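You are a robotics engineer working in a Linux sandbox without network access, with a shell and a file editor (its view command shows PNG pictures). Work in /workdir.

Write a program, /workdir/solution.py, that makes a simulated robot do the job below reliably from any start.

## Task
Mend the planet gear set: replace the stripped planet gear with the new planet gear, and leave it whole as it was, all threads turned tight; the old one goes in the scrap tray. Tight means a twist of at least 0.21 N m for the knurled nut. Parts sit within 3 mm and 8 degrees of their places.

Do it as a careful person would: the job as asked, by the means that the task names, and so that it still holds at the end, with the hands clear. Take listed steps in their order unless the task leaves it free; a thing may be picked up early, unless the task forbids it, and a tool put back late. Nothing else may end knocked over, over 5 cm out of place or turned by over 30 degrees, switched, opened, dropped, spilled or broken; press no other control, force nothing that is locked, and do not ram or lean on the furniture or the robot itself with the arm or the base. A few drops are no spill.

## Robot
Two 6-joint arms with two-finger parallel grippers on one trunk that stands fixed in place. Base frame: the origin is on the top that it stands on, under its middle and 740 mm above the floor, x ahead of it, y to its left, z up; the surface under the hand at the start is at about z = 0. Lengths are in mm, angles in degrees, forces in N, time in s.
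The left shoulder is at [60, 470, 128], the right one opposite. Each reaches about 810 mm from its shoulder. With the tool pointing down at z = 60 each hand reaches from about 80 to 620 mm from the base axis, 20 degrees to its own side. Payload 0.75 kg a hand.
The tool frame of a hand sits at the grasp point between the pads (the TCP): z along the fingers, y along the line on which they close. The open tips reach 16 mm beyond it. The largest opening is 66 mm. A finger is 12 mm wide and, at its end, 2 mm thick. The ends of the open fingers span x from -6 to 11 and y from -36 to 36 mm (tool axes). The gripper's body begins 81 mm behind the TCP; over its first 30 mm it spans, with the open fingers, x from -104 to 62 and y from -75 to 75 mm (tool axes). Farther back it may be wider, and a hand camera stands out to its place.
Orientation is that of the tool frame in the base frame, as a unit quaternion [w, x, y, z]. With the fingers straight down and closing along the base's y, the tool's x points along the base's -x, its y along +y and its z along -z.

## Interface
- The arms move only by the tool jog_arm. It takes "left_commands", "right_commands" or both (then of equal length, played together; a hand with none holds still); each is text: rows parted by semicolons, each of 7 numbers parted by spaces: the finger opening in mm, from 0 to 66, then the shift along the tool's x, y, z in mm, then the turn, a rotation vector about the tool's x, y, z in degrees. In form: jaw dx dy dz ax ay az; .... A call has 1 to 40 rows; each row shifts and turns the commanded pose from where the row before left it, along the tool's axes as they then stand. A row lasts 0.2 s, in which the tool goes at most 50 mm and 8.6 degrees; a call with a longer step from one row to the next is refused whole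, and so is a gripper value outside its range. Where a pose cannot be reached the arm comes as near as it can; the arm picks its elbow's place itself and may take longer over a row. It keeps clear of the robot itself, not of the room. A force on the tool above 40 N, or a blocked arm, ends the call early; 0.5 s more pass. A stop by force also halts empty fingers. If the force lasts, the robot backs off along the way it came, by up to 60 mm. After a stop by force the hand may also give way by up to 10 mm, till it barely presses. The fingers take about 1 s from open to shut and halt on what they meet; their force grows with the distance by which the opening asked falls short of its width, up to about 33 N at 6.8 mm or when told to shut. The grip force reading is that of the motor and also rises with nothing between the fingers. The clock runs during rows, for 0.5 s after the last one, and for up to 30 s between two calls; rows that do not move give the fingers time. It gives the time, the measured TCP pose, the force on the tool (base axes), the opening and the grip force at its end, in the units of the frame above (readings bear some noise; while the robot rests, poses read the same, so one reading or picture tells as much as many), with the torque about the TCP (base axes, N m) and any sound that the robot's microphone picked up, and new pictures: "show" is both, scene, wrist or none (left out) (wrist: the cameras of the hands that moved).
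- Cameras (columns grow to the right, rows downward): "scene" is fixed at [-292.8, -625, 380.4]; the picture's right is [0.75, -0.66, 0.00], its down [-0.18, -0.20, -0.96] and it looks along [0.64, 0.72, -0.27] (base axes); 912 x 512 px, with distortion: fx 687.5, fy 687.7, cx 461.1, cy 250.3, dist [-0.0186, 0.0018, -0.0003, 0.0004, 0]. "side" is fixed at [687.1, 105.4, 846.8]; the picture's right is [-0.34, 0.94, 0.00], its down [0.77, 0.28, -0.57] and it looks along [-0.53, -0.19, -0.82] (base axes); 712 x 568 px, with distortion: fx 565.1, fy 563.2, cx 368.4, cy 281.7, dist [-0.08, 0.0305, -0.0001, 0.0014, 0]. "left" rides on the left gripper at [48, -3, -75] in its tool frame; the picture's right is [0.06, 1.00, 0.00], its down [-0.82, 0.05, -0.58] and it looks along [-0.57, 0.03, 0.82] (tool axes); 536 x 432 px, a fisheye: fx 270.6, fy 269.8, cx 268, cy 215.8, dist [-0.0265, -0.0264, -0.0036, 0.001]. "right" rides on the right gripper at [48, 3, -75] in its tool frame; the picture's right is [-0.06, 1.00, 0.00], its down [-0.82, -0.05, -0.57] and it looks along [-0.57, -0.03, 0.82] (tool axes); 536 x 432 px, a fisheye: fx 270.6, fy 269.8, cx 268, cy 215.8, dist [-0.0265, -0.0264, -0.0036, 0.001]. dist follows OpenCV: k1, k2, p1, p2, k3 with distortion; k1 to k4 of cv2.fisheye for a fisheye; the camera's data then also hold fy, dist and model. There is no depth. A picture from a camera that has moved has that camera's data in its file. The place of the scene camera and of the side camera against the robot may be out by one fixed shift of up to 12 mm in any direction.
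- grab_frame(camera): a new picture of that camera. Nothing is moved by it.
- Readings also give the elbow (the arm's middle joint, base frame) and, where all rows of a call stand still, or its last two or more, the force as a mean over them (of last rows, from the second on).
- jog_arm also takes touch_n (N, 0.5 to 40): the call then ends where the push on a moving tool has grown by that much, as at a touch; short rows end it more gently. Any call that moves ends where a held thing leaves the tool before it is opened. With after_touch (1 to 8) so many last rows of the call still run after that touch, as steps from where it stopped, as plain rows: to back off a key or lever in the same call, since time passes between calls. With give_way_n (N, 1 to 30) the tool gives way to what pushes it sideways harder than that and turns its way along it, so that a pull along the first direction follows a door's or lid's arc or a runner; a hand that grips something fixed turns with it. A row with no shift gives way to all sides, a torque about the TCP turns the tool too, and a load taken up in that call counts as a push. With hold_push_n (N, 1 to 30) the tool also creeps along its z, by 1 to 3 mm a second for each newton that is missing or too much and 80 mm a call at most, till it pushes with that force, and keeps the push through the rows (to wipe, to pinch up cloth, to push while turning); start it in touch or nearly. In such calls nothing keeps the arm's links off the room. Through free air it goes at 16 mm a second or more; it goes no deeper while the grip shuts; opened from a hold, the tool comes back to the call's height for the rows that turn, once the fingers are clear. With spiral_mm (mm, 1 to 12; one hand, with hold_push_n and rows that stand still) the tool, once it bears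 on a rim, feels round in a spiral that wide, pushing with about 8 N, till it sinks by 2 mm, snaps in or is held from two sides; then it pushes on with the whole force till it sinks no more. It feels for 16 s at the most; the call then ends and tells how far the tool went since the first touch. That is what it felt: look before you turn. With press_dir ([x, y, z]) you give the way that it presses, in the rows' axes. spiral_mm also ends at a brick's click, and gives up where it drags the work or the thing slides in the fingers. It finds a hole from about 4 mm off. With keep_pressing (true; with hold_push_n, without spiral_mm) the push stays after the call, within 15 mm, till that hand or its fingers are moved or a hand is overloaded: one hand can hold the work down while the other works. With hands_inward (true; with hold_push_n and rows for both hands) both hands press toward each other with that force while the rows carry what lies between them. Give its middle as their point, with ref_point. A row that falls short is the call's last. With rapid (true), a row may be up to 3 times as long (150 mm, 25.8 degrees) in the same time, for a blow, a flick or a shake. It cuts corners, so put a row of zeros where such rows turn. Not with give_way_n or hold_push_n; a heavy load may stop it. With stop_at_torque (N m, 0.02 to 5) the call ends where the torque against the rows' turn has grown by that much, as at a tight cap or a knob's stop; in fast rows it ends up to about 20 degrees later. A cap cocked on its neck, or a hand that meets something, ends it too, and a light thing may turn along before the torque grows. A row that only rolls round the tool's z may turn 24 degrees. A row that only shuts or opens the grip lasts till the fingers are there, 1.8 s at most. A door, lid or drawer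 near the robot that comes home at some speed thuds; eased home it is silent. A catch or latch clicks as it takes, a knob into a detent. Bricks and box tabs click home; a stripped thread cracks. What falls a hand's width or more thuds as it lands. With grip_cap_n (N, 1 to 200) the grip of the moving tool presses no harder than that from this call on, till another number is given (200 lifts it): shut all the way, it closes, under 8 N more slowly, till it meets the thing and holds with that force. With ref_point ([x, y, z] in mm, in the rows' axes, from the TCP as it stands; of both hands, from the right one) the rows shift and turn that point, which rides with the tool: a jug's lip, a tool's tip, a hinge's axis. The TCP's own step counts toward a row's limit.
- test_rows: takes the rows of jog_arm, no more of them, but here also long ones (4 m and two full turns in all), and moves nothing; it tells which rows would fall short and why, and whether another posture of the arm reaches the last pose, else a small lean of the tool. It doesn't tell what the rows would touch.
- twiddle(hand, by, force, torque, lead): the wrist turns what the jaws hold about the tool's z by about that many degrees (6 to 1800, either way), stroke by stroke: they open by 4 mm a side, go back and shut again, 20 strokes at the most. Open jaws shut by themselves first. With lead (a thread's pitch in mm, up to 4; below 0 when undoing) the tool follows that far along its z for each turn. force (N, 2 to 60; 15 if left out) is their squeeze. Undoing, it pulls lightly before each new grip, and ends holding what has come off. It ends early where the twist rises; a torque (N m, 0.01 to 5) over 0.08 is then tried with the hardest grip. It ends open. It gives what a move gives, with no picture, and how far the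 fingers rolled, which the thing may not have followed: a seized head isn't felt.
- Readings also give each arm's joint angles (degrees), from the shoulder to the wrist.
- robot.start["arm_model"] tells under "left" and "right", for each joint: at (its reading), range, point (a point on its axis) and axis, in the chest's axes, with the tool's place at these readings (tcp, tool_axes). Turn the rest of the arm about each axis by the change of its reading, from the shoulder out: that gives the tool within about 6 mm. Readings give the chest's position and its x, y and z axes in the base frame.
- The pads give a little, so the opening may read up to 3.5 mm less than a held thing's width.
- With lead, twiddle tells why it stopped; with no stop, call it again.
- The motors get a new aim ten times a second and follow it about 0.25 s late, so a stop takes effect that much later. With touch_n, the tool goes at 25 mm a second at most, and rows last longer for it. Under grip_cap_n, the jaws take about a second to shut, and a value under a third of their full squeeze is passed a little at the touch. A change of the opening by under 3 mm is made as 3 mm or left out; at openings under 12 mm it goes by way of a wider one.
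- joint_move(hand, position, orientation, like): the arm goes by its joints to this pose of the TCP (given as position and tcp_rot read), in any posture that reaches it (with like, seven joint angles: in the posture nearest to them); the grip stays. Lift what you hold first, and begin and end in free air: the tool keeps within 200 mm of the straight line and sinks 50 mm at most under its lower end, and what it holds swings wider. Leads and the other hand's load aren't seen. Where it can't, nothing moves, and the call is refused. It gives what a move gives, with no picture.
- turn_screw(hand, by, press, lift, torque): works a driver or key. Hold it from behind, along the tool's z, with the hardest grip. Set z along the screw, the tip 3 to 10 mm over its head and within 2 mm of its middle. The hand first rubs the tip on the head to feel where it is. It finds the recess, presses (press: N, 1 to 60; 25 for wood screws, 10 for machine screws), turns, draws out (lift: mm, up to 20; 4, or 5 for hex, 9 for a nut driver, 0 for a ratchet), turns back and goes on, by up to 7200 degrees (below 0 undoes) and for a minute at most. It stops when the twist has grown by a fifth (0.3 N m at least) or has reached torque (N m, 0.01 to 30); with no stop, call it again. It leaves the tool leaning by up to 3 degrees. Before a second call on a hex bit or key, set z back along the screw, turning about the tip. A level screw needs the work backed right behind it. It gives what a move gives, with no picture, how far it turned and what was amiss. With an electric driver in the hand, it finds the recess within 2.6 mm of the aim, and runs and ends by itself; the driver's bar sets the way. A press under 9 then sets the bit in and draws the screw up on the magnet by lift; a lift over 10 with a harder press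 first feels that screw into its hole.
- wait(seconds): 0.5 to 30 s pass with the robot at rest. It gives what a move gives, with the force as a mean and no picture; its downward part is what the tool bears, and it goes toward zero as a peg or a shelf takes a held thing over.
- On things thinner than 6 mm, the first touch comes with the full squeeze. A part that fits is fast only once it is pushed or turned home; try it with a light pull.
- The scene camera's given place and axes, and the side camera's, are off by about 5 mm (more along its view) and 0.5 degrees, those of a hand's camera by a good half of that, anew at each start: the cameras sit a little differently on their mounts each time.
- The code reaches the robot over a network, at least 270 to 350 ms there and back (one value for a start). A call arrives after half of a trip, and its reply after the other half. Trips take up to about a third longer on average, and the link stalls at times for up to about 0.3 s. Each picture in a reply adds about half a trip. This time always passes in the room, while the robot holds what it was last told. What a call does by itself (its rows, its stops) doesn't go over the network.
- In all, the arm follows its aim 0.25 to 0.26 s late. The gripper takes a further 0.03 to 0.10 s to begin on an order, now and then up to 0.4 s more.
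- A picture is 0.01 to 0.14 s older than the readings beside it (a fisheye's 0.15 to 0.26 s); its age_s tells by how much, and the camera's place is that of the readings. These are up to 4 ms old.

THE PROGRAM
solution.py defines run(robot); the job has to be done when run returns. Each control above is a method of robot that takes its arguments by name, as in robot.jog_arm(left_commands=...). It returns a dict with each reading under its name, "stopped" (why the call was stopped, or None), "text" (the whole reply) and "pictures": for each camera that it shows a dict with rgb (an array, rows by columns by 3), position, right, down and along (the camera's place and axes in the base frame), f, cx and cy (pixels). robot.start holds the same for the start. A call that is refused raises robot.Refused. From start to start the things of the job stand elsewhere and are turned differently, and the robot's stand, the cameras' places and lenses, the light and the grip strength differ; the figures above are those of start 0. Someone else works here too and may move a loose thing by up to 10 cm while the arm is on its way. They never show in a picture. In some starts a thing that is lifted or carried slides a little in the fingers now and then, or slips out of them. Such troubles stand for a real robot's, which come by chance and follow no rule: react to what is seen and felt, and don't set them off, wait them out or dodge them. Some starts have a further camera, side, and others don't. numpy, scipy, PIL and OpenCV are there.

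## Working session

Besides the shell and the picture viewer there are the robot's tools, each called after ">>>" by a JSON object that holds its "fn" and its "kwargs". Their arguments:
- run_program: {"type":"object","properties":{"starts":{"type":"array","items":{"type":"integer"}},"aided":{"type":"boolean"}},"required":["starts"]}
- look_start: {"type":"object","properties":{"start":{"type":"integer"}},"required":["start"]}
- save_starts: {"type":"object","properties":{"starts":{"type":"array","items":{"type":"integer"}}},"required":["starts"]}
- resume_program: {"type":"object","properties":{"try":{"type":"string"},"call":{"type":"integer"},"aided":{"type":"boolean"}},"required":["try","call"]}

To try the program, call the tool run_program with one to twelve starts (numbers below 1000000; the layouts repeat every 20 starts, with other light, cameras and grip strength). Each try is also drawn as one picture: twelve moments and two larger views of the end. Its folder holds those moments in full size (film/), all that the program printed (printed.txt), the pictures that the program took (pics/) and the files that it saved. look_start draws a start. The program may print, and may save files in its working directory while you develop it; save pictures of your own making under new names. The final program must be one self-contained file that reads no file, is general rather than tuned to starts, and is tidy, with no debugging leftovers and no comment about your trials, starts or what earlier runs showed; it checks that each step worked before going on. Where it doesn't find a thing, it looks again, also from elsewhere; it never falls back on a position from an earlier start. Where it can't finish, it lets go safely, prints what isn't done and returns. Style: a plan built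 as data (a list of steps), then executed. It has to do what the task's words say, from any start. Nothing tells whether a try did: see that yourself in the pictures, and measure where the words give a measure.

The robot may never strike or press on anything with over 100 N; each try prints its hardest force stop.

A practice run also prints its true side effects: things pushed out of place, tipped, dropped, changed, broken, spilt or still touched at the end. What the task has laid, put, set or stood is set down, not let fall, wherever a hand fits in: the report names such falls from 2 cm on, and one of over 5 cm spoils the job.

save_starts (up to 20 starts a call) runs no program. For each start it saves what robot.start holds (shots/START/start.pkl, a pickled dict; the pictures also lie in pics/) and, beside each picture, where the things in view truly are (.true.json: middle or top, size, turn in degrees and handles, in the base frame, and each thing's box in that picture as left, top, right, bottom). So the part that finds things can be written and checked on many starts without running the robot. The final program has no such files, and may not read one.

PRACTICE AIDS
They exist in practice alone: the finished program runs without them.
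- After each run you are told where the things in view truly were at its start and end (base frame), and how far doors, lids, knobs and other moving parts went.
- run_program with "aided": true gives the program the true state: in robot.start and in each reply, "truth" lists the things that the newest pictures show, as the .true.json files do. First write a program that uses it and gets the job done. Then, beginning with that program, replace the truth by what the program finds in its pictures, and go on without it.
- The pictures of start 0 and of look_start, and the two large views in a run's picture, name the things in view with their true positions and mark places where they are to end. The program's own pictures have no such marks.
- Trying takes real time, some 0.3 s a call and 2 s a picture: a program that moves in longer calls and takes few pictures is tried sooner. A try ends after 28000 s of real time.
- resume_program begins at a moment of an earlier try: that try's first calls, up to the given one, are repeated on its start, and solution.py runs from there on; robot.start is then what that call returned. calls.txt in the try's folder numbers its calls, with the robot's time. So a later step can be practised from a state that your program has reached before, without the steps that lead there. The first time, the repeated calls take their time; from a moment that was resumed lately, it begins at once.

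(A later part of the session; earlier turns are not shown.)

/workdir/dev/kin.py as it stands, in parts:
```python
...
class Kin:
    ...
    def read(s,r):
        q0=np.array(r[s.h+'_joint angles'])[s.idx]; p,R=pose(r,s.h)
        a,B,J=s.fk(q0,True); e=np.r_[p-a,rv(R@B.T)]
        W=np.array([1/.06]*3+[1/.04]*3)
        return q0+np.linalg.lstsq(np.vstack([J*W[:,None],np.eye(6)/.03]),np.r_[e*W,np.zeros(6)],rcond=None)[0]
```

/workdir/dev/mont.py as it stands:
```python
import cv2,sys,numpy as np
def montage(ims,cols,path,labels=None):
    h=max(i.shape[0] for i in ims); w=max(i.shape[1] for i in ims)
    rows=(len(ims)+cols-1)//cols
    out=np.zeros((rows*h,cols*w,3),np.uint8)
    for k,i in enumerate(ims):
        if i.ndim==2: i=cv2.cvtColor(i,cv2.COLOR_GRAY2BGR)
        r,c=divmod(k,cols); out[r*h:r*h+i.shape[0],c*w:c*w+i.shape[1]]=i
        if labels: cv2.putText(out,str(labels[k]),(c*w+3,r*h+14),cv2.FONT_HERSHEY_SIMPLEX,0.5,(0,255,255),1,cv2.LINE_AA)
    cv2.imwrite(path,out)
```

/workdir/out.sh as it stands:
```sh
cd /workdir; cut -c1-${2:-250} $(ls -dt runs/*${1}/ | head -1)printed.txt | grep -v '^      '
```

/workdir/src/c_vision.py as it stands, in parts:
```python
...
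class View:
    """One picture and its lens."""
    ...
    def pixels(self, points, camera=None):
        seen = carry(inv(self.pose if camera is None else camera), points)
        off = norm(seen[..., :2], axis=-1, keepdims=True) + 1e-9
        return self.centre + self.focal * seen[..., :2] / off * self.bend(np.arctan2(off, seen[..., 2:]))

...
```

```bash
cd /workdir && sh out.sh | sed 's/array//g;s/  */ /g' | head -150
```

```text
 look [-0.13 -6.27 -0.62 -0.52 3.08 -1.72] 0.91 683
 look [ 1.33 0.33 -0.81 -0.12 -0.13 -0.79] 0.86 599
7 hover [ 0.55 0.24 123.35] -50.7 0.2 66.1 0.0 [0.5, 2.7, 3.5] -0.01 [(([ 0., 0., 89.]), -90.0, 0, [83.0, 94.0])] 20.7
 look [-0.31 0.04 -0.36 -0.04 -0. -0.31] 0.79 405
10 at nut [ -0.16 -0.47 101.12] -50.0 0.1 39.9 0.0 [0.3, 1.3, -1.4] -0.01 [(([ 0., 0., 89.]), -90.0, 0, [83.0, 94.0])] 25.1
13 rolled [ -0.86 0.23 101.82] -170.0 0.1 28.9 22.5 [-0.4, 0.0, -0.2] -0.03 [(([ 0., 0., 90.]), 150.0, 0, [84.0, 95.0])] 31.9
17 rolled [ -0.88 0.32 103.34] -170.3 0.1 29.3 22.2 [-1.0, 0.0, 1.8] -0.05 [(([ 0., 0., 91.]), 29.0, 0, [85.0, 96.0])] 41.7
21 rolled [ -0.89 0.42 104.45] -170.2 0.1 28.9 22.6 [0.6, 5.2, 3.7] -0.04 [(([ 0., 0., 92.]), -91.0, 0, [86.0, 97.0])] 51.8
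25 rolled [ -0.8 0.12 105.35] -170.3 0.1 28.9 22.5 [0.9, 2.8, 0.7] -0.06 [(([ 0., 0., 93.]), 148.0, 0, [87.0, 98.0])] 61.7
29 rolled [ -1.32 0.22 106.37] -170.3 0.2 29.3 22.9 [-1.4, 0.0, -0.7] -0.02 [(([ 0., 0., 94.]), 28.0, 0, [88.0, 99.0])] 71.4
33 rolled [ -0.52 0.21 107.37] -170.0 0.1 28.9 22.9 [-0.3, -1.5, -0.2] -0.04 [(([ 0., 0., 95.]), -93.0, 0, [89.0, 100.0])] 81.4
37 rolled [ -0.84 0.21 108.78] -170.3 0.1 28.9 23.1 [-1.1, -2.4, 1.3] -0.06 [(([ 0., 0., 96.]), 147.0, 0, [90.0, 101.0])] 91.3
41 rolled [ -1.05 0.31 109.79] -170.1 0.2 28.9 22.4 [-1.8, -1.1, 2.9] -0.07 [(([ 0., 0., 97.]), 27.0, 0, [91.0, 102.0])] 101.1
45 rolled [ -0.66 0.11 110.6 ] -170.1 0.2 28.9 22.1 [-1.2, -1.9, 2.9] -0.08 [(([ 0., 0., 98.]), -94.0, 0, [92.0, 103.0])] 110.8
49 rolled [ -0.97 0.1 111.51] -170.2 0.2 28.5 22.0 [-1.1, -3.6, 0.6] -0.02 [(([ 0., 0., 98.]), 146.0, 0, [93.0, 104.0])] 120.6
53 rolled [ 0.13 -0. 111.6 ] -170.4 0.1 28.9 23.0 [-0.4, -0.6, 0.3] -0.03 [(([ 0., 0., 98.]), 25.0, 0, [92.0, 104.0])] 130.6
54 pull [ 0.36 -0.02 118.55] -170.2 0.2 28.9 22.7 [-0.2, 0.3, -6.1] 0.0 [(([ 0., 0., 105.]), 26.0, 0, [99.0, 110.0])] 132.7
 look [ 0.69 0.06 0.15 -0.38 0.01 -0.2 ] 0.84 385
 part nut [ 0.55 0.01 100.36] [-0.49 0.02 -0.85 1.53 -0.16 0.02] 0.78 39
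 look [-1.5 -2.42 1.65 0.16 -0.46 -0.57] 0.76 177
 part nut [ 7.33 -108.06 15.32] [-0.48 -0.92 1.02 0.18 2.77 0.01] 0.59 29
60 down [ 10.02 -105. 18.24] 59.7 1.6 28.9 22.7 [-3.0, -4.4, 16.3] -0.07 [(([ 11., -104., 6.]), -105.0, 0, [0.0, 11.0])] 147.7
 look [ 0.06 -0.27 1.18 -0.22 0.21 -0.1 ] 0.79 212
 part nut [ 10.31 -106.04 1.11] [ 0.03 -0.79 1.11 0. 0.04 -0.02] 0.94 64
64 put [ 9.91 -105.13 48.84] 59.8 1.5 42.9 0.1 [-0.9, 0.2, -6.0] -0.01 [(([ 11., -105., 6.]), -105.0, 0, [0.0, 11.0])] 152.5
 look [ 0.27 0.13 0.21 0. 0.22 -0.01] 0.79 608
 look [ 0.1 0.27 -0.08 -0.36 0.2 -0.21] 0.78 605
 look [-0.07 1.2 -0.27 -0.03 -0.05 -0.11] 0.82 608
 look [ 0.13 -0.24 -0.05 -0.22 0.21 -0.01] 0.81 565
 look [ 0.19 -0.44 0.26 -0.1 0.24 -0.06] 0.71 415
 part collar [ 0.1 -0.1 72.81] [ 0.1 -0.1 -0.39 -0.03 0.07 0.01] 0.54 28
77 around collar [ 1.15 1.32 90.94] 60.4 0.1 33.4 0.0 [0.4, 1.9, 3.9] -0.03 [(([ 0., 0., 79.]), -90.0, 0, [74.0, 84.0])] 182.1
78 gripped [ 0.64 0.81 89.57] 60.0 0.3 19.8 22.6 [-0.4, -4.0, 5.1] 0.0 [(([ 0., 0., 79.]), -89.0, 0, [74.0, 84.0])] 184.3
 look [-0.35 -0.08 0.1 -0.05 -0.11 0.09] 0.74 373
 part collar [-0.27 -0.08 73.3 ] [-0.06 0.13 0.39 0.93 2.35 -0.01] 0.63 22
80 lift [ 0.58 0.26 97.31] 60.1 0.2 19.8 22.6 [-0.1, 0.1, -5.4] -0.01 [(([ 0., 0., 87.]), -89.0, 0, [82.0, 92.0])] 186.8
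81 lift [ 0.78 0.78 108.83] 59.7 0.2 19.8 22.6 [-0.6, 0.0, -5.0] 0.0 [(([ 0., 0., 98.]), -89.0, 0, [93.0, 103.0])] 188.9
82 lift [ 0.71 0.86 116.66] 60.0 0.4 19.8 23.0 [0.5, 0.7, -4.9] -0.02 [(([ 0., 0., 105.]), -89.0, 0, [100.0, 111.0])] 190.7
 look [-0.36 -0.15 0.05 -0.03 0.07 -0.02] 0.81 438
 part collar [ 0.54 1.16 99.14] [ 0.78 1.31 -1.21 0.68 -3.95 -0.06] 0.49 25
83 lifted [ 0.67 0.84 116.66] 60.0 0.4 19.8 23.0 [0.5, 0.7, -4.9] -0.02 [(([ 0., 0., 105.]), -89.0, 0, [100.0, 111.0])] 190.7
 look [ 1.02 -0.84 0.06 -0.52 0.08 0.73] 0.76 309
 part collar [ -42.54 -105.72 10.24] [ 0.62 0.51 -2.48 -0.33 -0.44 0.01] 0.63 36
88 down [ -44.77 -105.89 17.14] 60.0 2.9 19.8 22.9 [0.4, 1.7, 9.4] 0.04 [(([ -45., -105., 5.]), -89.0, 2, [0.0, 11.0])] 200.9
 look [ 0.06 -0.04 0.4 -0.02 0.18 0.34] 0.77 432
 part collar [ -44.71 -106.05 -2.73] [-0.09 -0.73 -2.73 0.09 -0.04 0.05] 0.83 64
92 put [ -43.99 -106.37 46.44] 59.8 3.0 33.8 0.1 [0.4, -0.7, -5.5] -0.01 [(([ -45., -105., 5.]), -89.0, 0, [0.0, 10.0])] 205.7
 look [-0.19 0.24 0.01 0.06 -0.06 0.01] 0.82 591
 look [-0.14 0.74 -0.05 -0.11 0.02 -0.23] 0.78 573
 look [ 0.18 0.38 0.27 -0.07 -0.19 0.07] 0.83 581
 look [ 0.01 -0.23 0.19 -0.05 0.09 -0.04] 0.82 545
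 look [-0.01 -0.14 -0.89 -0.32 -0.01 -0.01] 0.66 348
 part retainer [ 0.08 -0.15 61.3 ] [ 0.08 -0.15 0.3 -0.12 0.05 0.26] 0.68 55
105 around retainer [ 0.41 1.6 82.37] 60.1 0.3 37.2 0.0 [0.2, 0.1, 3.4] -0.06 [(([ 9., 0., 67.]), -90.0, 0, [61.0, 74.0])] 235.0
106 gripped [ 0.43 2.09 81.06] 60.1 0.2 22.8 22.8 [1.7, 4.7, 7.4] 0.01 [(([ 8., 0., 67.]), -90.0, 0, [61.0, 74.0])] 237.4
 look [ 0.17 -0.02 0.09 -0.04 0.03 -0.1 ] 0.71 316
 part retainer [-0.43 0.15 60.63] [ 0.03 -0.07 -0.77 -1.05 -0.83 0.15] 0.84 46
108 lift [ 0.76 2.2 89.22] 60.0 0.4 22.8 22.6 [0.7, -1.0, -6.8] 0.01 [(([ 8., 0., 75.]), -90.0, 0, [69.0, 82.0])] 239.8
109 lift [ 0.58 2. 96.56] 60.1 0.4 22.8 23.0 [1.1, 1.3, -6.1] -0.01 [(([ 8., 0., 83.]), -90.0, 0, [76.0, 89.0])] 241.7
110 lift [ 0.89 2.52 104.9 ] 60.1 0.4 22.8 23.0 [-0.8, -0.8, -4.8] 0.03 [(([ 8., 0., 91.]), -90.0, 0, [84.0, 98.0])] 243.5
111 lift [ 0.82 2.62 112.44] 60.2 0.4 22.8 22.4 [-0.6, 0.8, -5.9] 0.01 [(([ 8., 0., 99.]), -90.0, 0, [92.0, 105.0])] 245.4
112 lift [ 0.52 1.83 121.19] 59.7 0.2 22.8 22.7 [0.8, 0.8, -6.1] 0.0 [(([ 8., 0., 107.]), -90.0, 0, [101.0, 114.0])] 247.3
 look [ 0.11 -0.14 0.12 0.09 0.18 0.11] 0.81 353
 part retainer [ -0.41 -0.24 100.95] [ 0.05 -0.05 0.17 -0.13 -0.1 -0.11] 0.82 65
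113 lifted [ 0.53 1.83 121.2 ] 59.7 0.2 22.8 22.7 [0.8, 0.8, -6.1] 0.0 [(([ 8., 0., 107.]), -90.0, 0, [101.0, 114.0])] 247.3
 look [-2.31 -0.04 -0.65 -0.19 -0.53 -0.82] 0.77 236
 part retainer [ -42.7 -185.47 10.81] [-0.03 0.01 -0.05 0.18 0.62 0.04] 0.87 69
118 down [ -39.13 -182.62 21.04] 59.6 1.2 22.8 23.0 [-2.4, -4.6, 25.5] -0.08 [(([ -31., -182., 7.]), -90.0, 0, [0.0, 13.0])] 258.5
 look [-1.04 -0.22 -0.17 0.2 0.01 -0.23] 0.72 349
 part retainer [ -40.5 -185.42 1.89] [-0.17 -1.28 1.89 -0.11 0.01 0.01] 0.92 98
122 put [ -39.63 -183.17 50.71] 59.8 1.5 36.9 0.1 [-0.6, 0.0, -7.2] 0.05 [(([ -31., -183., 7.]), -90.0, 0, [0.0, 13.0])] 263.2
 look [ 0.15 0.35 -0.04 0.15 0.2 -0.04] 0.68 552
 look [ 0.4 0.76 -0.42 -0.26 0.23 0.05] 0.68 568
 look [ 0.09 0.18 -0.16 -0.15 0.09 -0.1 ] 0.74 556
 look [ 0.29 0.1 -1. -0.02 0.17 -0.11] 0.66 530
 look [ 0.45 0.58 -0.24 -0.33 0.31 0.38] 0.51 329
 part old gear [-16.12 -27.92 42.48] [ 0.88 1.53 -3.52 -0.01 -0.11 0.04] 0.72 108
135 around old gear [-15.75 -27.31 65.11] 60.0 0.1 55.9 0.1 [-0.2, 1.5, 3.0] 0.02 [(([-17., -30., 53.]), -90.0, 0, [46.0, 60.0])] 293.5
136 gripped [-15.65 -27.31 64.62] 60.0 0.2 43.3 22.6 [0.6, 1.0, 7.0] -0.04 [(([-17., -30., 53.]), -90.0, 0, [46.0, 60.0])] 296.0
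 look [ 0.19 0.65 -0.68 -0.53 0.04 0.04] 0.6 272
 part old gear [-16.23 -27.57 42.19] [-0.35 -0.06 0.39 1.79 0.67 -0. ] 0.67 87
138 lift [-15.45 -27.42 73.59] 59.9 0.3 43.3 22.7 [0.3, 0.1, -6.0] 0.0 [(([-17., -30., 62.]), -90.0, 0, [54.0, 69.0])] 298.4
139 lift [-15.58 -27.59 83.54] 60.0 0.3 43.3 22.8 [0.9, 0.4, -6.9] 0.0 [(([-17., -30., 71.]), -90.0, 0, [64.0, 78.0])] 300.4
140 lift [-16.36 -27.29 92.56] 59.9 0.0 43.3 22.7 [-0.2, -0.2, -5.8] -0.03 [(([-18., -30., 81.]), -90.0, 0, [73.0, 88.0])] 302.3
 look [-0.26 -0.3 -0.99 0.32 -0.04 -0.03] 0.69 345
 part old gear [-17.34 -28.18 69.73] [-0.03 -0.05 -0.07 -0.63 0.39 0.02] 0.59 96
141 lifted [-16.37 -27.31 92.49] 59.9 0.0 43.3 22.7 [-0.2, -0.2, -5.8] -0.03 [(([-18., -30., 81.]), -90.0, 0, [73.0, 88.0])] 302.3
 look [-0. 0. 0. -0. 0. 0.] 0.0 0
 part old gear [ 39.22 -249.53 12.52] [ 0.45 -0.48 0.61 -1.59 -2.76 0. ] 0.52 84
146 down [ 40.4 -247.51 20.48] 59.5 1.5 43.3 22.8 [-3.4, -1.3, 17.3] -0.12 [(([ 40., -246., 7.]), -91.0, 0, [0.0, 14.0])] 313.7
 look [-0.14 0.44 1.17 0.1 -0.95 0.06] 0.88 91
 part old gear [ 40.33 -248.97 0.54] [ 0.73 -0.48 0.54 0.05 -0.04 -0.02] 0.61 110
150 put [ 40.67 -246.9 50.48] 59.8 1.9 56.2 0.0 [1.0, 0.1, -6.7] -0.02 [(([ 40., -246., 7.]), -91.0, 0, [0.0, 14.0])] 318.4
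 look [0.06 0.03 0.09 0.11 0.12 0.02] 0.71 492
 look [ 0.29 0.44 -0.76 -0.19 0.23 0.03] 0.72 517
 look [ 0.5 0.02 -0.29 -0.05 0.04 0.05] 0.73 480
 look [-1.24 1.17 -1.09 0.06 0.19 -0. ] 1.0 77
 look [-0. 0. -0. 0. 0. 0.] 0.0 0
 part new gear [ 64.03 -164.82 5.08] [-1.97 -3.82 5.08 0.13 0. -0.09] 0.59 85
 look [-0. 0. 0. 0. -0. 0.] 0.0 0
 part new gear [ 63.83 -166.31 6.56] [-0.21 -1.49 1.48 0.08 -0.1 -0.08] 0.52 74
165 around new gear [ 64.65 -163.36 24.46] 59.9 0.2 56.2 0.1 [1.3, 1.5, 3.3] 0.0 [(([ 66., -161., 7.]), -92.0, 0, [0.0, 14.0])] 352.0
166 gripped [ 64.48 -163.51 22.94] 60.0 0.2 42.9 22.1 [-1.8, -2.8, 3.7] 0.05 [(([ 65., -161., 7.]), -92.0, 0, [0.0, 14.0])] 354.6
 look [ 0. 0. 0. -0. -0. -0.] 0.0 0
 part new gear [ 62.44 -168.05 9.28] [-0.72 -2.14 2.72 -4.23 0.2 -0.05] 0.46 57
168 lift [ 64.75 -163.95 32.48] 60.0 0.2 42.9 21.7 [0.5, -0.6, -7.1] 0.04 [(([ 65., -161., 17.]), -92.0, 0, [9.0, 24.0])] 356.9
 look [ 0. 0. 0. 0. 0. -0.] 0.0 0
 part new gear [ 62.4 -168.96 19.4 ] [-0.31 -0.47 0.58 -1.04 0.46 -0.03] 0.5 62
169 lifted [ 64.75 -163.95 32.48] 60.0 0.2 42.9 21.7 [0.5, -0.6, -7.1] 0.04 [(([ 65., -161., 17.]), -92.0, 0, [9.0, 24.0])] 356.9
 look [ 0.68 0.1 -0.99 -0.04 0.22 0. ] 0.72 344
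 part new gear [-16.65 -30.8 81.04] [ 0.19 -0.65 0.35 -1.45 -1.32 0.02] 0.49 52
 look [ 0.62 0.14 -0.43 0.19 0.36 -0.05] 0.7 324
 part new gear [-17.11 -30.23 75.79] [ 0.46 -0.04 -0. -0.07 -1.88 0. ] 0.53 57
174 over [-15.8 -26.15 89.36] 60.1 6.2 42.9 22.2 [3.0, 9.7, 0.0] 0.01 [(([-15., -24., 75.]), -92.0, 6, [66.0, 85.0])] 365.0
 look [ 0.52 -0.18 -0.35 0.32 0.16 -0.14] 0.72 330
 part new gear [-17.15 -30.37 75.8 ] [-0.2 0. -0.01 -0.12 0.95 0.01] 0.44 48
176 over [-15.08 -26.13 89.31] 60.4 7.1 42.9 21.6 [-5.7, -14.0, 4.4] 0.0 [(([-15., -24., 75.]), -92.0, 7, [65.0, 86.0])] 367.2
 look [-0.09 -0.45 -0.56 0.42 -0.04 -0.12] 0.7 328
 part new gear [-17.14 -29.41 74.63] [ 0.09 -0.07 0.29 -1.71 0.5 0.04] 0.4 44
178 over [-14.9 -24.96 88.05] 60.2 7.1 42.9 21.7 [-0.9, -2.3, 19.6] -0.03 [(([-15., -24., 75.]), -92.0, 5, [65.0, 84.0])] 369.6
 look [ 0.38 -0.69 -0.35 0.54 0.2 -0.15] 0.71 336
 part new gear [-17.7 -29.23 75.57] [-0.89 0.35 0.97 2.06 3.44 0.09] 0.53 59
180 in 65.0 [-15.12 -25.45 88.04] 60.2 9.2 42.9 21.8 [2.4, 4.0, 8.7] -0.03 [(([-15., -24., 75.]), -92.0, 5, [65.0, 85.0])] 372.4
 look [ 0.49 -0.27 -0.38 0.29 -0.03 -0.04] 0.73 341
 part new gear [-18.33 -28.76 74.99] [-0.4 -0.43 0.79 -1.01 1.13 0.12] 0.6 67
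182 in 60.0 [-15.51 -24.97 86.72] 60.2 9.6 43.3 22.1 [-3.4, -8.0, 21.4] 0.0 [(([-15., -23., 75.]), -92.0, 5, [65.0, 84.0])] 375.9
 look [ 0.22 -0.29 -0.21 0.26 -0.07 -0.05] 0.73 339
 part new gear [-18.29 -28.78 74.76] [-0.32 -1.01 1.66 -0.83 -0.13 0.05] 0.54 60
184 in 55.0 [-14.93 -24.1 84.74] 60.1 10.2 43.3 21.6 [-3.8, -8.7, 23.0] 0.06 [(([-15., -23., 75.]), -92.0, 4, [66.0, 84.0])] 379.7
 look [ 0.45 -0.21 -0.47 0.35 0. -0.16] 0.74 341
 part new gear [-18.36 -29.32 72.77] [-0.58 -1.86 1.56 -5.02 0.43 0.34] 0.42 45
186 in 50.0 [-14.61 -22.92 81.44] 60.3 10.6 43.3 23.0 [-2.6, -7.9, 22.5] 0.03 [(([-15., -23., 75.]), -92.0, 3, [66.0, 83.0])] 383.7
 look [ 0.34 -0.31 -0.1 0.21 -0.18 -0.16] 0.68 318
 part new gear [-17.16 -28.26 70.94] [ 1.01 -0.23 1.5 -0.66 -0.83 0.08] 0.46 48
188 in 43.0 [-14.34 -21.59 77.85] 60.2 11.0 43.3 22.0 [-2.8, -10.6, 27.9] 0.03 [(([-15., -23., 75.]), -92.0, 4, [66.0, 84.0])] 388.2
 look [-0.23 -1.65 -0.02 0.78 -0.09 -0.04] 0.64 485
 part new gear [-16.14 -29.69 45.51] [ 0.86 -0.25 -0.49 -0.01 0.02 0.01] 0.29 36
192 mounted [-13.64 -22.46 125.55] 60.2 11.6 56.2 0.0 [-0.2, -0.1, -5.2] -0.01 [(([34., 0., 53.]), -90.0, 0, [46.0, 60.0])] 394.2
 look [-1.29 0.06 2.28 -0.24 0.38 -0.11] 0.72 403
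 look [-3.04 0.28 -0.35 -0.05 -0.6 -0.83] 0.64 315
 part retainer [ -42.43 -184.46 1.19] [-1.93 0.95 -0.7 -0.09 -0.05 -0.52] 0.93 101
 look [-2.45 0.69 -1.14 0.14 -0.26 -0.94] 0.7 256
 part retainer [ -42.26 -184.13 0.41] [ 0.16 0.33 -0.78 0. -0.06 -0.33] 0.9 94
201 around retainer [ -41.51 -182.87 21.33] 59.9 0.1 37.2 0.0 [2.9, 6.9, -3.3] 0.04 [(([ -31., -183., 7.]), -90.0, 0, [0.0, 13.0])] 408.4
202 gripped [ -42.19 -182.57 21.42] 59.9 0.1 22.8 22.4 [2.3, 4.5, 0.5] 0.01 [(([ -34., -181., 7.]), -90.0, 0, [0.0, 13.0])] 410.9
 look [-3.31 0.02 0.15 -0.28 -0.58 -1.01] 0.73 199
 part retainer [ -45.61 -183.57 1.57] [ 0.41 0.26 1.01 -0.71 -0.18 0.99] 0.9 71
204 lift [ -41.93 -183.07 30.88] 59.8 0.1 22.8 22.2 [-0.6, -0.1, -7.1] 0.0 [(([ -33., -182., 16.]), -90.0, 0, [10.0, 23.0])] 413.5
 look [-4.13 0.43 1.66 -0.63 -0.29 -1.08] 0.77 250
 part retainer [ -46.27 -183.75 12.54] [-0.02 0. -0. -0.1 -0.01 0.05] 0.87 69
```

```bash
cd /workdir && sh out.sh | sed 's/array//g;s/  */ /g' | tail -n +151 | grep -v 'stops so far' | grep -v '^ look' | cut -c1-190
```

```text
205 lifted [ -42.06 -183.06 30.94] 59.8 0.1 22.8 22.2 [-0.6, -0.1, -7.1] 0.0 [(([ -33., -182., 16.]), -90.0, 0, [10.0, 23.0])] 413.5
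 part retainer [ 0.71 -1.25 111.78] [ 0.26 0.62 -0.66 3.89 1.9 -0.2 ] 0.77 61
 part retainer [ -0.9 -1.98 106.32] [-0.47 -0.35 0.36 -2.2 -0.1 0.61] 0.77 63
210 over [ -0.49 1.19 126.62] 60.0 3.2 22.8 23.1 [-2.7, -10.5, -2.4] 0.03 [(([ 8., -1., 113.]), -90.0, 4, [104.0, 123.0])] 422.6
 part retainer [ -0.07 -2.24 101.31] [ 0.18 -0.2 0.03 -1.87 -1.77 -0.28] 0.81 66
212 over [ 0.17 0.28 121.62] 59.2 1.7 22.8 22.6 [4.1, 13.0, 0.9] 0.03 [(([ 8., -1., 108.]), -90.0, 2, [100.0, 116.0])] 424.8
 part retainer [-0.03 -1.01 98.18] [ 0.42 0.24 -0.33 0.43 -2. -0.77] 0.77 60
214 over [ 0.38 0.44 118.75] 59.8 1.2 22.8 23.0 [3.4, 10.7, 0.3] -0.03 [(([ 8., 0., 105.]), -90.0, 1, [98.0, 112.0])] 427.0
 part retainer [ 0.34 -2.02 95.49] [ 0.01 -0.19 0.31 0.02 -0.63 -0.12] 0.77 60
216 in 95.0 [ 1.54 -0.34 115.87] 60.4 2.5 22.8 22.1 [-4.2, -11.4, -2.8] 0.02 [(([ 9., -1., 102.]), -89.0, 2, [94.0, 110.0])] 429.2
 part retainer [-0.27 -1.4 91.27] [ 0.08 -0.02 -0.02 -0.38 0. -0.14] 0.79 62
218 in 90.0 [ 0.71 0.48 111.4 ] 60.4 2.6 22.8 22.9 [0.9, 3.0, 3.7] 0.02 [(([ 8., 0., 98.]), -89.0, 2, [89.0, 106.0])] 431.7
 part retainer [-0.3 -1.49 86.23] [-0.12 -0.24 0.33 -0.06 -0.23 0.11] 0.69 54
220 in 85.0 [ 0.77 0.37 106.24] 60.3 2.5 22.8 22.4 [0.9, 0.9, 2.9] -0.01 [(([ 8., 0., 92.]), -89.0, 2, [84.0, 101.0])] 434.1
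 part retainer [-0.46 -1.01 82.45] [-0.17 0.15 1.18 2.22 -1.08 0.52] 0.49 38
222 in 80.0 [ 0.71 0.47 101.32] 60.4 2.5 22.8 22.7 [1.4, 2.6, 4.4] -0.01 [(([ 8., 0., 87.]), -89.0, 2, [79.0, 96.0])] 436.5
 part retainer [-0.26 -1.25 77.29] [-0.05 -0.14 0.15 -0.58 -0.43 -0.11] 0.61 41
224 in 75.0 [ 0.97 0.44 95.69] 60.4 2.5 22.8 22.7 [0.9, 2.2, 3.9] 0.05 [(([ 9., 0., 82.]), -89.0, 2, [74.0, 90.0])] 438.9
 part retainer [-0.48 -1.12 72.34] [ 0.08 -0. -0.75 -1.27 0.43 0.02] 0.63 39
226 in 70.0 [ 0.8 0.43 91.56] 60.2 2.5 22.8 22.9 [1.8, 3.9, 4.1] 0.04 [(([ 8., 0., 78.]), -89.0, 2, [70.0, 86.0])] 441.4
 part retainer [-0.33 -0.96 65.26] [ 0.07 0.15 -0.52 0.08 1.09 -0.16] 0.67 40
228 in 65.0 [ 0.64 0.03 84.88] 60.3 2.6 22.8 22.3 [-2.0, -6.8, 0.4] -0.02 [(([ 8., 0., 71.]), -89.0, 2, [63.0, 80.0])] 443.8
 part retainer [ 0.92 -1.22 62.52] [ 0.77 -0.53 0.9 0.3 0.18 -1.37] 0.66 38
230 in 58.0 [ 0.81 0.04 80.89] 60.5 2.5 22.8 22.8 [-0.1, -0.8, 6.6] -0.04 [(([ 8., 0., 68.]), -89.0, 2, [60.0, 76.0])] 446.4
 part retainer [ 0.18 -0.02 60.31] [ 0.18 -0.02 -0.69 0.02 -0.02 0.6 ] 0.8 71
234 mounted [ 1.52 -0.55 123.61] 60.4 2.8 36.9 0.1 [-0.4, 0.0, -5.7] 0.02 [(([ 9., 0., 67.]), -89.0, 0, [61.0, 74.0])] 452.1
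 part collar [ -44.62 -106.13 -3.25] [ 0.09 -0.07 -0.52 -0. -0.05 -0.03] 0.43 33
# 241 STOPPED jog_arm stopped in row 6 (right hand): the force on the tool passed its limit at 56 N (the readings are from after the stop); the commanded pose is now the measured one
# 243 STOPPED jog_arm stopped in row 6 (right hand): the force on the tool passed its limit at 52 N (the readings are from after the stop); the commanded pose is now the measured one
# 245 STOPPED jog_arm stopped in row 6 (right hand): the force on the tool passed its limit at 48 N (the readings are from after the stop); the commanded pose is now the measured one
# 247 STOPPED jog_arm stopped in row 6 (right hand): the force on the tool passed its limit at 43 N (the readings are from after the stop); the commanded pose is now the measured one
 part collar [ -44.91 -104.75 -4.55] [-0.29 1.37 -1.3 0.14 -0.13 0.02] 0.47 36
248 around collar [-39.4 -99.65 37.94] 59.5 2.8 33.8 0.4 [0.4, -1.5, 2.8] -0.05 [(([ -46., -105., 5.]), -89.0, 0, [0.0, 10.0])] 473.1
249 gripped [-38.91 -97.66 41.67] 59.7 3.4 0.0 26.2 [1.0, -0.1, 3.8] -0.03 [(([ -47., -104., 5.]), -89.0, 0, [0.0, 10.0])] 476.3
 part collar [ -46.3 -104.85 -1.63] [-2.49 0.55 2.93 0.4 -1.8 0.14] 0.56 40
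252 lift [-39.73 -97.68 51.23] 59.7 3.3 0.0 26.1 [-1.0, -0.6, -6.6] 0.02 [(([ -47., -104., 5.]), -89.0, 0, [0.0, 10.0])] 479.8
 part collar [ -47.91 -105.15 11.03] [-0.64 -0.32 3.08 1.84 -0.18 0.04] 0.28 20
253 lifted [-39.73 -97.68 51.23] 59.7 3.3 0.0 26.1 [-1.0, -0.6, -6.6] 0.02 [(([ -47., -104., 5.]), -89.0, 0, [0.0, 10.0])] 479.8
 part collar [ 1.53 -0.45 112.92] [ 0.33 -0.12 1.43 0.39 -0.32 -0. ] 0.2 13
 part collar [ -0.29 -1.68 103.56] [-0.59 -1.07 -0.36 -1.19 -1.64 0. ] 0.31 23
258 over [ 9.14 7.32 146.57] 59.9 2.5 0.0 25.7 [1.4, 2.5, 4.0] 0.05 [(([ -47., -104., 5.]), -89.0, 0, [0.0, 10.0])] 487.9
 part collar [ 0.09 -0.48 99.64] [ 0.2 -0.2 -1.01 -0.98 -0.47 0.02] 0.19 14
260 over [ 8.58 7.67 144. ] 59.9 2.5 0.0 25.6 [0.4, 1.4, 4.4] -0.02 [(([ -47., -104., 5.]), -89.0, 0, [0.0, 10.0])] 490.2
 part collar [ -0.08 -1.26 100.3 ] [ 0.03 -0.98 1.5 1.37 0.21 -0.01] 0.22 16
262 over [ 9.08 7.74 141.45] 59.9 2.4 0.0 26.0 [0.6, 1.4, 4.0] 0.0 [(([ -47., -104., 5.]), -89.0, 0, [0.0, 10.0])] 492.4
 part collar [-0.06 -0.31 96.99] [-0.32 -0.36 0.84 -0.27 -1.37 0.02] 0.33 24
264 in 95.0 [ 9.22 7.9 139. ] 60.0 2.6 0.0 26.0 [3.8, 11.6, 2.2] -0.02 [(([ -47., -104., 5.]), -89.0, 0, [0.0, 10.0])] 494.6
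 part collar [-0.45 0.48 86.47] [-0.45 0.66 -3.02 -2.31 0.39 0. ] 0.25 17
266 in 90.0 [ 8.88 7.31 132.45] 60.0 2.7 0.0 26.1 [1.0, 2.3, 5.3] 0.02 [(([ -47., -104., 5.]), -89.0, 0, [0.0, 10.0])] 497.2
 part collar [ 1.69 1.01 80.08] [ 2.01 2.34 -2.39 -1.39 2.74 -0.05] 0.35 20
268 in 85.0 [ 8.61 6.62 125.4 ] 59.9 2.4 0.0 25.9 [-2.2, -9.3, -1.5] 0.05 [(([ -47., -104., 5.]), -89.0, 0, [0.0, 10.0])] 499.6
 part collar [ 0.41 1.92 79.51] [ 0.28 2.04 -0.27 -2.57 2.12 -0.03] 0.41 24
270 in 80.0 [ 8.88 7.78 122.55] 59.9 2.4 0.0 26.0 [0.6, 0.6, 3.4] 0.04 [(([ -47., -104., 5.]), -89.0, 0, [0.0, 10.0])] 501.9
 part collar [ 1.14 2.67 75.01] [ 0.68 0.43 -0.41 -2.02 0.09 0.11] 0.35 18
272 in 75.0 [ 9.22 7.84 118.52] 60.0 2.5 0.0 25.6 [1.1, 1.7, 4.3] 0.0 [(([ -47., -104., 5.]), -89.0, 0, [0.0, 10.0])] 504.3
 part collar [ 1.19 1.64 72.13] [ 0.67 -0.41 2.02 1.42 0.25 -0.1 ] 0.32 11
274 in 70.2 [ 9.08 7.57 113.39] 59.9 2.5 0.0 25.4 [0.9, 1.6, 4.7] 0.02 [(([ -47., -104., 5.]), -89.0, 0, [0.0, 10.0])] 506.7
 part collar [ 2.06 4.24 73.09] [ 2.06 4.24 -0.11 -0.04 -0.02 -0. ] 0.33 18
278 mounted [ 8.96 7.85 125.83] 59.6 2.8 33.8 0.1 [-1.0, -0.9, -5.3] -0.02 [(([ -47., -104., 5.]), -89.0, 0, [0.0, 10.0])] 511.6
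 part nut [ 13.55 -105.83 1.48] [ 3.24 0.21 0.37 -0.01 -0.04 -0. ] 0.87 59
 part nut [ 12.41 -106.36 1.6 ] [-1.13 -0.53 0.11 -0.02 -0.06 -0. ] 0.64 45
286 around nut [ 13.47 -106.22 18.15] 170.0 0.3 42.9 0.1 [0.3, 1.9, 5.1] -0.06 [(([ 13., -105., 6.]), -101.0, 0, [0.0, 11.0])] 527.8
287 gripped [ 13.65 -107.01 17.57] 170.0 0.2 28.9 22.9 [-2.5, -3.2, 3.1] -0.02 [(([ 13., -105., 6.]), -101.0, 0, [0.0, 11.0])] 530.2
 part nut [ 13.47 -107.61 3.57] [ 0.44 -0.16 0.26 0.89 -1.5 0.04] 0.6 29
289 lift [ 13.8 -107.71 27.49] 170.1 0.2 28.9 22.5 [-0.8, -0.4, -7.8] 0.02 [(([ 13., -106., 15.]), -101.0, 0, [10.0, 21.0])] 532.6
 part nut [ 14.84 -107.24 13.14] [ 1.16 -0.26 1.38 -0.82 -2.41 -0.05] 0.57 26
290 lifted [ 13.92 -107.62 27.49] 170.1 0.1 28.9 22.5 [-0.8, -0.4, -7.8] 0.02 [(([ 13., -106., 15.]), -101.0, 0, [10.0, 21.0])] 532.6
 part nut [ -0.22 -0.13 110.9 ] [-1.34 -0.02 -1.2 -2.09 2.15 0.02] 0.69 31
 part nut [ 0.79 -0.01 104.9 ] [-0.41 -0.01 -0.52 -0.7 1.24 -0.01] 0.71 34
295 over [ 2.13 -0.37 120.76] -169.8 1.6 28.9 22.7 [4.7, 12.7, 1.7] -0.01 [(([ 1., 0., 109.]), -81.0, 1, [103.0, 115.0])] 540.6
 part nut [ 1.16 0.02 102.2 ] [ 0.35 -0.01 0.42 0.16 -0.78 0. ] 0.7 33
297 over [ 1.89 -0.52 117.58] -170.0 1.4 28.9 23.0 [4.2, 13.0, 0.3] -0.02 [(([ 1., 0., 106.]), -81.0, 1, [100.0, 112.0])] 542.8
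 part nut [ 1.19 0.28 98.42] [-0.37 -0.18 -0.4 -0.66 0.86 -0.01] 0.72 34
299 over [ 2.49 -0.08 114.18] -170.0 1.6 28.9 22.4 [-3.0, -8.7, -0.8] -0.01 [(([ 1., 0., 103.]), -81.0, 1, [97.0, 109.0])] 545.0
 part nut [ 0.34 0.51 94.8 ] [-0.02 0.12 -0.04 0.74 -0.23 0. ] 0.74 35
301 in 95.0 [ 1.3 -0.17 110.72] -170.1 1.9 28.9 22.7 [4.2, 12.2, 0.0] 0.01 [(([ 0., 0., 99.]), -81.0, 2, [93.0, 105.0])] 547.2
 part nut [ 0.15 0.22 93.47] [ 0.05 -0.13 -0.07 0.21 -0.46 -0. ] 0.67 32
303 in 91.0 [ 1.25 -0.3 109.37] -170.1 2.0 28.9 23.7 [0.8, 3.0, 13.4] 0.0 [(([ 0., 0., 98.]), -81.0, 0, [92.0, 103.0])] 549.3
304 rolled [ -0.69 0.33 106.89] -49.3 2.2 28.9 22.8 [-0.9, -2.2, 2.3] 0.01 [(([ 0., 0., 97.]), 38.0, 0, [91.0, 102.0])] 553.4
308 back [ -0.97 0.64 106.89] -169.5 2.3 39.9 0.1 [0.0, -1.5, -2.0] 0.0 [(([ 0., 0., 97.]), 38.0, 0, [91.0, 102.0])] 559.2
310 rolled [ 0.53 -0.59 106.51] -49.1 2.0 29.3 22.8 [0.3, -1.7, 0.4] 0.08 [(([ 0., 0., 96.]), 158.0, 0, [90.0, 102.0])] 565.5
314 back [ 0.13 -0.59 106.5 ] -169.4 2.0 40.3 0.0 [0.8, -0.4, -1.3] -0.02 [(([ 0., 0., 96.]), 158.0, 0, [90.0, 101.0])] 571.2
316 rolled [ -0.06 -0.5 106. ] -48.6 2.0 28.9 22.2 [0.4, 0.3, -0.5] 0.09 [(([ 0., 0., 95.]), -83.0, 0, [89.0, 101.0])] 577.0
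320 back [ -0.05 -0.5 105.98] -169.0 2.0 39.9 0.1 [0.1, 0.2, -1.5] -0.03 [(([ 0., 0., 95.]), -83.0, 0, [89.0, 100.0])] 582.7
322 rolled [ 0.16 -0.51 105.78] -48.1 2.0 28.9 22.6 [0.1, -0.2, 0.5] 0.09 [(([ 0., 0., 94.]), 36.0, 0, [88.0, 99.0])] 588.8
326 back [ -0.44 -0.81 105.79] -168.2 1.9 39.9 0.0 [-0.9, -2.9, -0.9] -0.05 [(([ 0., 0., 94.]), 36.0, 0, [88.0, 99.0])] 594.5
328 rolled [ 0.38 -0.72 105.85] -47.6 2.1 29.3 22.6 [0.5, -0.3, 0.0] 0.09 [(([ 0., 0., 93.]), 156.0, 0, [87.0, 98.0])] 600.4
332 back [ -0.11 -0.21 105.84] -167.8 2.1 40.3 0.1 [0.3, 1.5, -0.3] -0.03 [(([ 0., 0., 93.]), 156.0, 0, [87.0, 98.0])] 606.1
334 rolled [ -0.01 -0.51 105.65] -47.3 2.1 28.9 23.1 [1.9, 4.0, 0.9] 0.04 [(([ 0., 0., 92.]), -84.0, 0, [86.0, 97.0])] 612.8
338 back [ -0.4 -0.2 105.64] -167.5 2.1 39.9 0.0 [0.3, -0.1, -1.1] -0.02 [(([ 0., 0., 92.]), -85.0, 0, [86.0, 97.0])] 618.6
340 rolled [ -0.02 -0.6 105.67] -47.0 2.0 28.9 22.3 [0.8, 3.6, -0.1] 0.06 [(([ 0., 0., 91.]), 36.0, 0, [85.0, 96.0])] 624.7
344 back [ -0.51 -0.58 105.57] -167.3 1.9 39.9 0.1 [0.2, 0.2, -1.4] -0.06 [(([ 0., 0., 91.]), 36.0, 0, [85.0, 96.0])] 630.4
346 rolled [ 0.2 -0.69 105.56] -46.5 2.0 29.3 22.5 [-0.2, -0.6, -0.6] 0.09 [(([ 0., 0., 90.]), 156.0, 0, [84.0, 95.0])] 636.5
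350 back [ -0.4 -0.48 105.55] -166.8 2.0 40.3 0.1 [-0.3, -0.6, -1.2] -0.05 [(([ 0., 0., 90.]), 156.0, 0, [84.0, 95.0])] 642.2
# 352 STOPPED jog_arm stopped in row 25 (right hand): the torque grew by the amount asked; the commanded pose is now the measured one
352 stop [ 0.2 -0.78 105.35] -34.3 2.0 28.9 22.6 [-0.3, -2.5, 0.2] -0.18 [(([ 0., 0., 89.]), -71.0, 0, [83.0, 94.0])] 651.5
355 t [ 0.3 -0.78 105.36] -36.2 2.0 28.9 22.8 [0.2, 1.9, 0.1] 0.24 [(([ 0., 0., 89.]), -73.0, 0, [83.0, 94.0])] 653.9
357 t [ -0.09 -0.59 105.35] -39.2 2.0 28.9 22.9 [0.6, 3.6, 0.0] 0.28 [(([ 0., 0., 89.]), -74.0, 0, [83.0, 94.0])] 655.6
359 t [ -0.29 -0.39 105.34] -42.1 2.1 28.9 22.4 [2.3, 3.5, 0.0] 0.23 [(([ 0., 0., 89.]), -75.0, 0, [83.0, 94.0])] 657.3
361 t [ -0.58 -0.09 105.33] -44.9 2.1 28.9 21.9 [1.3, 5.4, 0.4] 0.26 [(([ 0., 0., 89.]), -76.0, 0, [83.0, 94.0])] 659.1
363 t [ -0.97 0.31 105.21] -48.1 2.1 28.9 23.0 [1.0, 4.6, -0.8] 0.26 [(([ 0., 0., 89.]), -76.0, 0, [83.0, 94.0])] 660.9
365 t [ -1.46 0.81 105.19] -51.1 2.2 28.9 23.3 [1.4, 5.6, -0.3] 0.24 [(([ 0., 0., 89.]), -76.0, 0, [83.0, 95.0])] 662.6
367 t [ -1.74 1.61 105.15] -54.0 2.5 28.9 22.5 [1.1, 6.9, 0.3] 0.3 [(([ 0., 0., 89.]), -76.0, 0, [83.0, 95.0])] 664.4
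369 t [ -1.95 1.83 105.36] -56.4 2.4 28.9 22.6 [-0.2, 1.1, -1.2] 0.4 [(([ 0., 0., 89.]), -77.0, 0, [84.0, 95.0])] 666.2
371 t [ -2.15 2.14 105.35] -59.2 2.5 28.9 22.5 [0.8, 4.2, -0.2] 0.34 [(([ 0., 0., 89.]), -78.0, 0, [84.0, 95.0])] 668.0
373 t [ -2.33 2.94 105.62] -63.0 2.7 28.5 21.0 [0.8, 5.1, 0.6] 0.26 [(([ 0., 0., 89.]), -78.0, 0, [84.0, 95.0])] 669.7
375 t [ -2.41 3.44 105.68] -65.8 2.9 28.1 20.2 [0.6, 6.2, 0.2] 0.27 [(([ 0., 0., 89.]), -78.0, 0, [84.0, 95.0])] 671.4
377 t [ -2.7 3.94 105.57] -69.0 3.0 27.7 20.1 [1.8, 8.8, -0.5] 0.17 [(([ 0., -1., 89.]), -78.0, 0, [84.0, 95.0])] 673.1
379 t [ -2.79 4.24 106.05] -72.3 3.1 27.4 25.6 [0.8, 8.6, 0.3] 0.2 [(([ 0., -1., 90.]), -78.0, 1, [84.0, 95.0])] 675.3
381 t [ -2.69 4.86 106.63] -75.5 3.2 27.0 24.0 [0.6, 6.0, 0.3] 0.09 [(([ 0., -2., 90.]), -78.0, 1, [84.0, 96.0])] 677.0
383 t [ -2.49 5.06 106.94] -77.9 3.2 26.2 22.5 [1.7, 9.5, 0.8] 0.18 [(([-1., -2., 90.]), -78.0, 2, [84.0, 96.0])] 678.7
385 t [ -2.59 5.47 107.32] -80.9 3.3 25.8 20.7 [3.3, 13.6, 0.1] 0.15 [(([-1., -2., 90.]), -78.0, 2, [84.0, 96.0])] 680.5
387 t [ -2.05 6.17 107.26] -84.5 3.6 24.7 25.8 [2.9, 14.1, 2.3] 0.02 [(([-1., -3., 90.]), -77.0, 2, [84.0, 97.0])] 682.8
389 t [ -1.84 6.68 107.46] -87.2 3.6 24.3 23.3 [1.5, 12.0, -3.1] 0.17 [(([-1., -3., 90.]), -77.0, 2, [84.0, 97.0])] 684.5
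391 t [ -1.43 7.19 107.73] -90.5 3.9 23.6 21.2 [1.9, 12.7, -8.2] 0.16 [(([-1., -3., 91.]), -77.0, 3, [84.0, 97.0])] 686.2
393 t [ -1.01 7.69 107.9 ] -93.5 4.0 22.4 25.6 [3.8, 17.6, -1.3] 0.06 [(([-1., -3., 91.]), -77.0, 3, [84.0, 97.0])] 688.5
395 t [ -0.8 8.2 108.08] -96.2 4.1 21.7 22.8 [3.4, 16.3, -4.8] 0.07 [(([-1., -3., 91.]), -77.0, 3, [84.0, 97.0])] 690.2
397 t [ -0.09 8.61 108.76] -99.4 4.3 20.5 19.1 [4.2, 13.5, -8.6] 0.06 [(([-1., -3., 91.]), -77.0, 3, [84.0, 97.0])] 691.9
399 t [ 0.52 8.92 108.95] -102.6 4.4 19.4 23.2 [4.2, 19.2, -3.6] 0.06 [(([-2., -3., 91.]), -77.0, 3, [84.0, 97.0])] 694.1
401 t [ 0.61 8.93 108.97] -103.0 4.4 19.0 22.3 [5.9, 23.0, 1.9] 0.01 [(([-2., -3., 91.]), -77.0, 3, [84.0, 97.0])] 695.9
403 t [ 0.79 8.96 108.99] -103.2 4.4 18.6 22.0 [3.3, 21.0, 1.6] -0.01 [(([-2., -3., 91.]), -77.0, 3, [84.0, 97.0])] 697.6
# 404 STOPPED joint_move stopped (right hand): the held thing left the tool; the commanded pose is now the measured one
```

View /workdir/runs/006_start13/film.png

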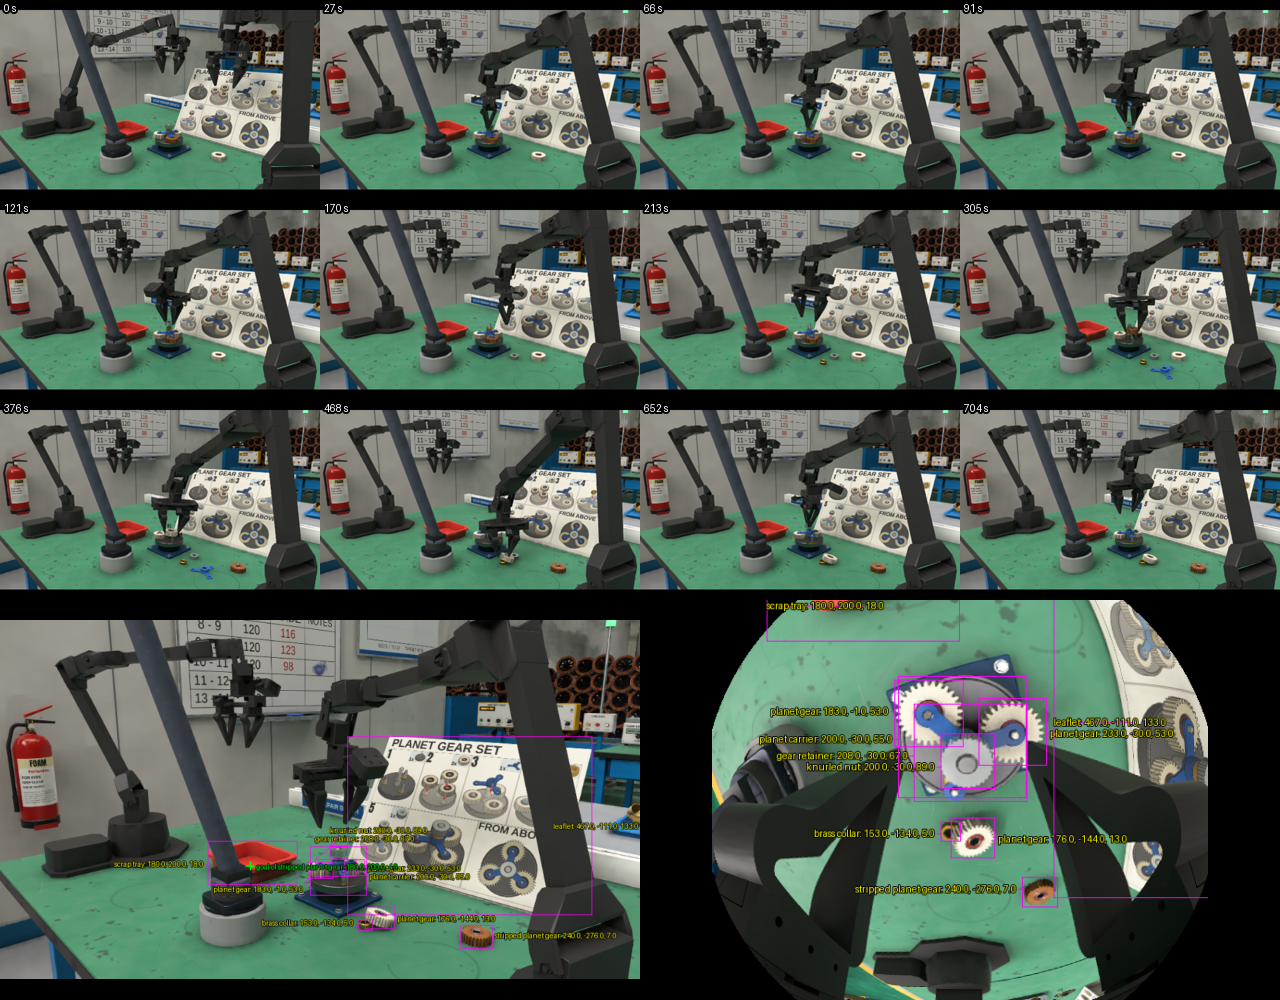

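```bash
cd /workdir && cat >> dev/lib.py <<'E'
def load(run):
    st,log=pickle.load(open(f'/workdir/runs/{run}/log.pkl','rb'))
    sh=pickle.load(open(f'/workdir/runs/{run}/shots.pkl','rb'))
    for s in sh: s['pic']=list(log[s['call']-1][2]['pictures'].values())[0]
    return st,log,sh
def crop(rgb,c,w,size=500):
    s=size/w;o=np.array(c)-w/2
    return cv2.warpAffine(rgb[:,:,::-1].astype(np.uint8),np.array([[s,0,-s*o[0]],[0,s,-s*o[1]]]),(size,size),flags=cv2.INTER_CUBIC)
E
cat > /tmp/a.py <<'E'
exec(open('/workdir/dev/lib.py').read())
st,log,sh=load('006_start13')
print([(i,s['call'],s['part']) for i,s in enumerate(sh)])
by={s['call']:s for s in sh}
sel=[64,77,83,92,105,113,135,141,161,165,169,122]
ims=[];lab=[]
for c in sel:
    s=min(sh,key=lambda s:abs(s['call']-c));v=View(s['pic']);v.pose=s['cam']
    p=s['poses'][s['part']] if s['part'] else s['poses']['carrier']
    ims.append(crop(v.rgb,v.pixels(p[:3,3]+[0,0,10]),{'nut':110,'collar':110}.get(s['part'],180),400));lab.append((s['call'],s['part']))
montage(ims,4,'v/a.png',lab)
E
python /tmp/a.py
```

```text
[(0, 5, None), (1, 7, None), (2, 10, None), (3, 55, 'nut'), (4, 59, 'nut'), (5, 64, 'nut'), (6, 67, None), (7, 69, None), (8, 71, None), (9, 74, None), (10, 77, 'collar'), (11, 79, 'collar'), (12, 83, 'collar'), (13, 87, 'collar'), (14, 92, 'collar'), (15, 95, None), (16, 97, None), (17, 99, None), (18, 102, None), (19, 105, 'retainer'), (20, 107, 'retainer'), (21, 113, 'retainer'), (22, 117, 'retainer'), (23, 122, 'retainer'), (24, 125, None), (25, 127, None), (26, 129, None), (27, 132, None), (28, 135, 'old gear'), (29, 137, 'old gear'), (30, 141, 'old gear'), (31, 145, 'old gear'), (32, 150, 'old gear'), (33, 153, None), (34, 155, None), (35, 157, None), (36, 160, None), (37, 162, 'new gear'), (38, 165, 'new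 gear'), (39, 167, 'new gear'), (40, 169, 'new gear'), (41, 172, 'new gear'), (42, 174, 'new gear'), (43, 176, 'new gear'), (44, 178, 'new gear'), (45, 180, 'new gear'), (46, 182, 'new gear'), (47, 184, 'new gear'), (48, 186, 'new gear'), (49, 188, 'new gear'), (50, 192, 'new gear'), (51, 195, None), (52, 197, 'retainer'), (53, 201, 'retainer'), (54, 203, 'retainer'), (55, 205, 'retainer'), (56, 208, 'retainer'), (57, 210, 'retainer'), (58, 212, 'retainer'), (59, 214, 'retainer'), (60, 216, 'retainer'), (61, 218, 'retainer'), (62, 220, 'retainer'), (63, 222, 'retainer'), (64, 224, 'retainer'), (65, 226, 'retainer'), (66, 228, 'retainer'), (67, 230, 'retainer'), (68, 234, 'retainer'), (69, 237, None), (70, 239, 'collar'), (71, 248, 'collar'), (72, 250, 'collar'), (73, 253, 'collar'), (74, 256, 'collar'), (75, 258, 'collar'), (76, 260, 'collar'), (77, 262, 'collar'), (78, 264, 'collar'), (79, 266, 'collar'), (80, 268, 'collar'), (81, 270, 'collar'), (82, 272, 'collar'), (83, 274, 'collar'), (84, 278, 'collar'), (85, 281, None), (86, 283, 'nut'), (87, 286, 'nut'), (88, 288, 'nut'), (89, 290, 'nut'), (90, 293, 'nut'), (91, 295, 'nut'), (92, 297, 'nut'), (93, 299, 'nut'), (94, 301, 'nut'), (95, 303, 'nut'), (96, 308, None), (97, 314, None), (98, 320, None), (99, 326, None), (100, 332, None), (101, 338, None), (102, 344, None), (103, 350, None), (104, 407, None)]
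```

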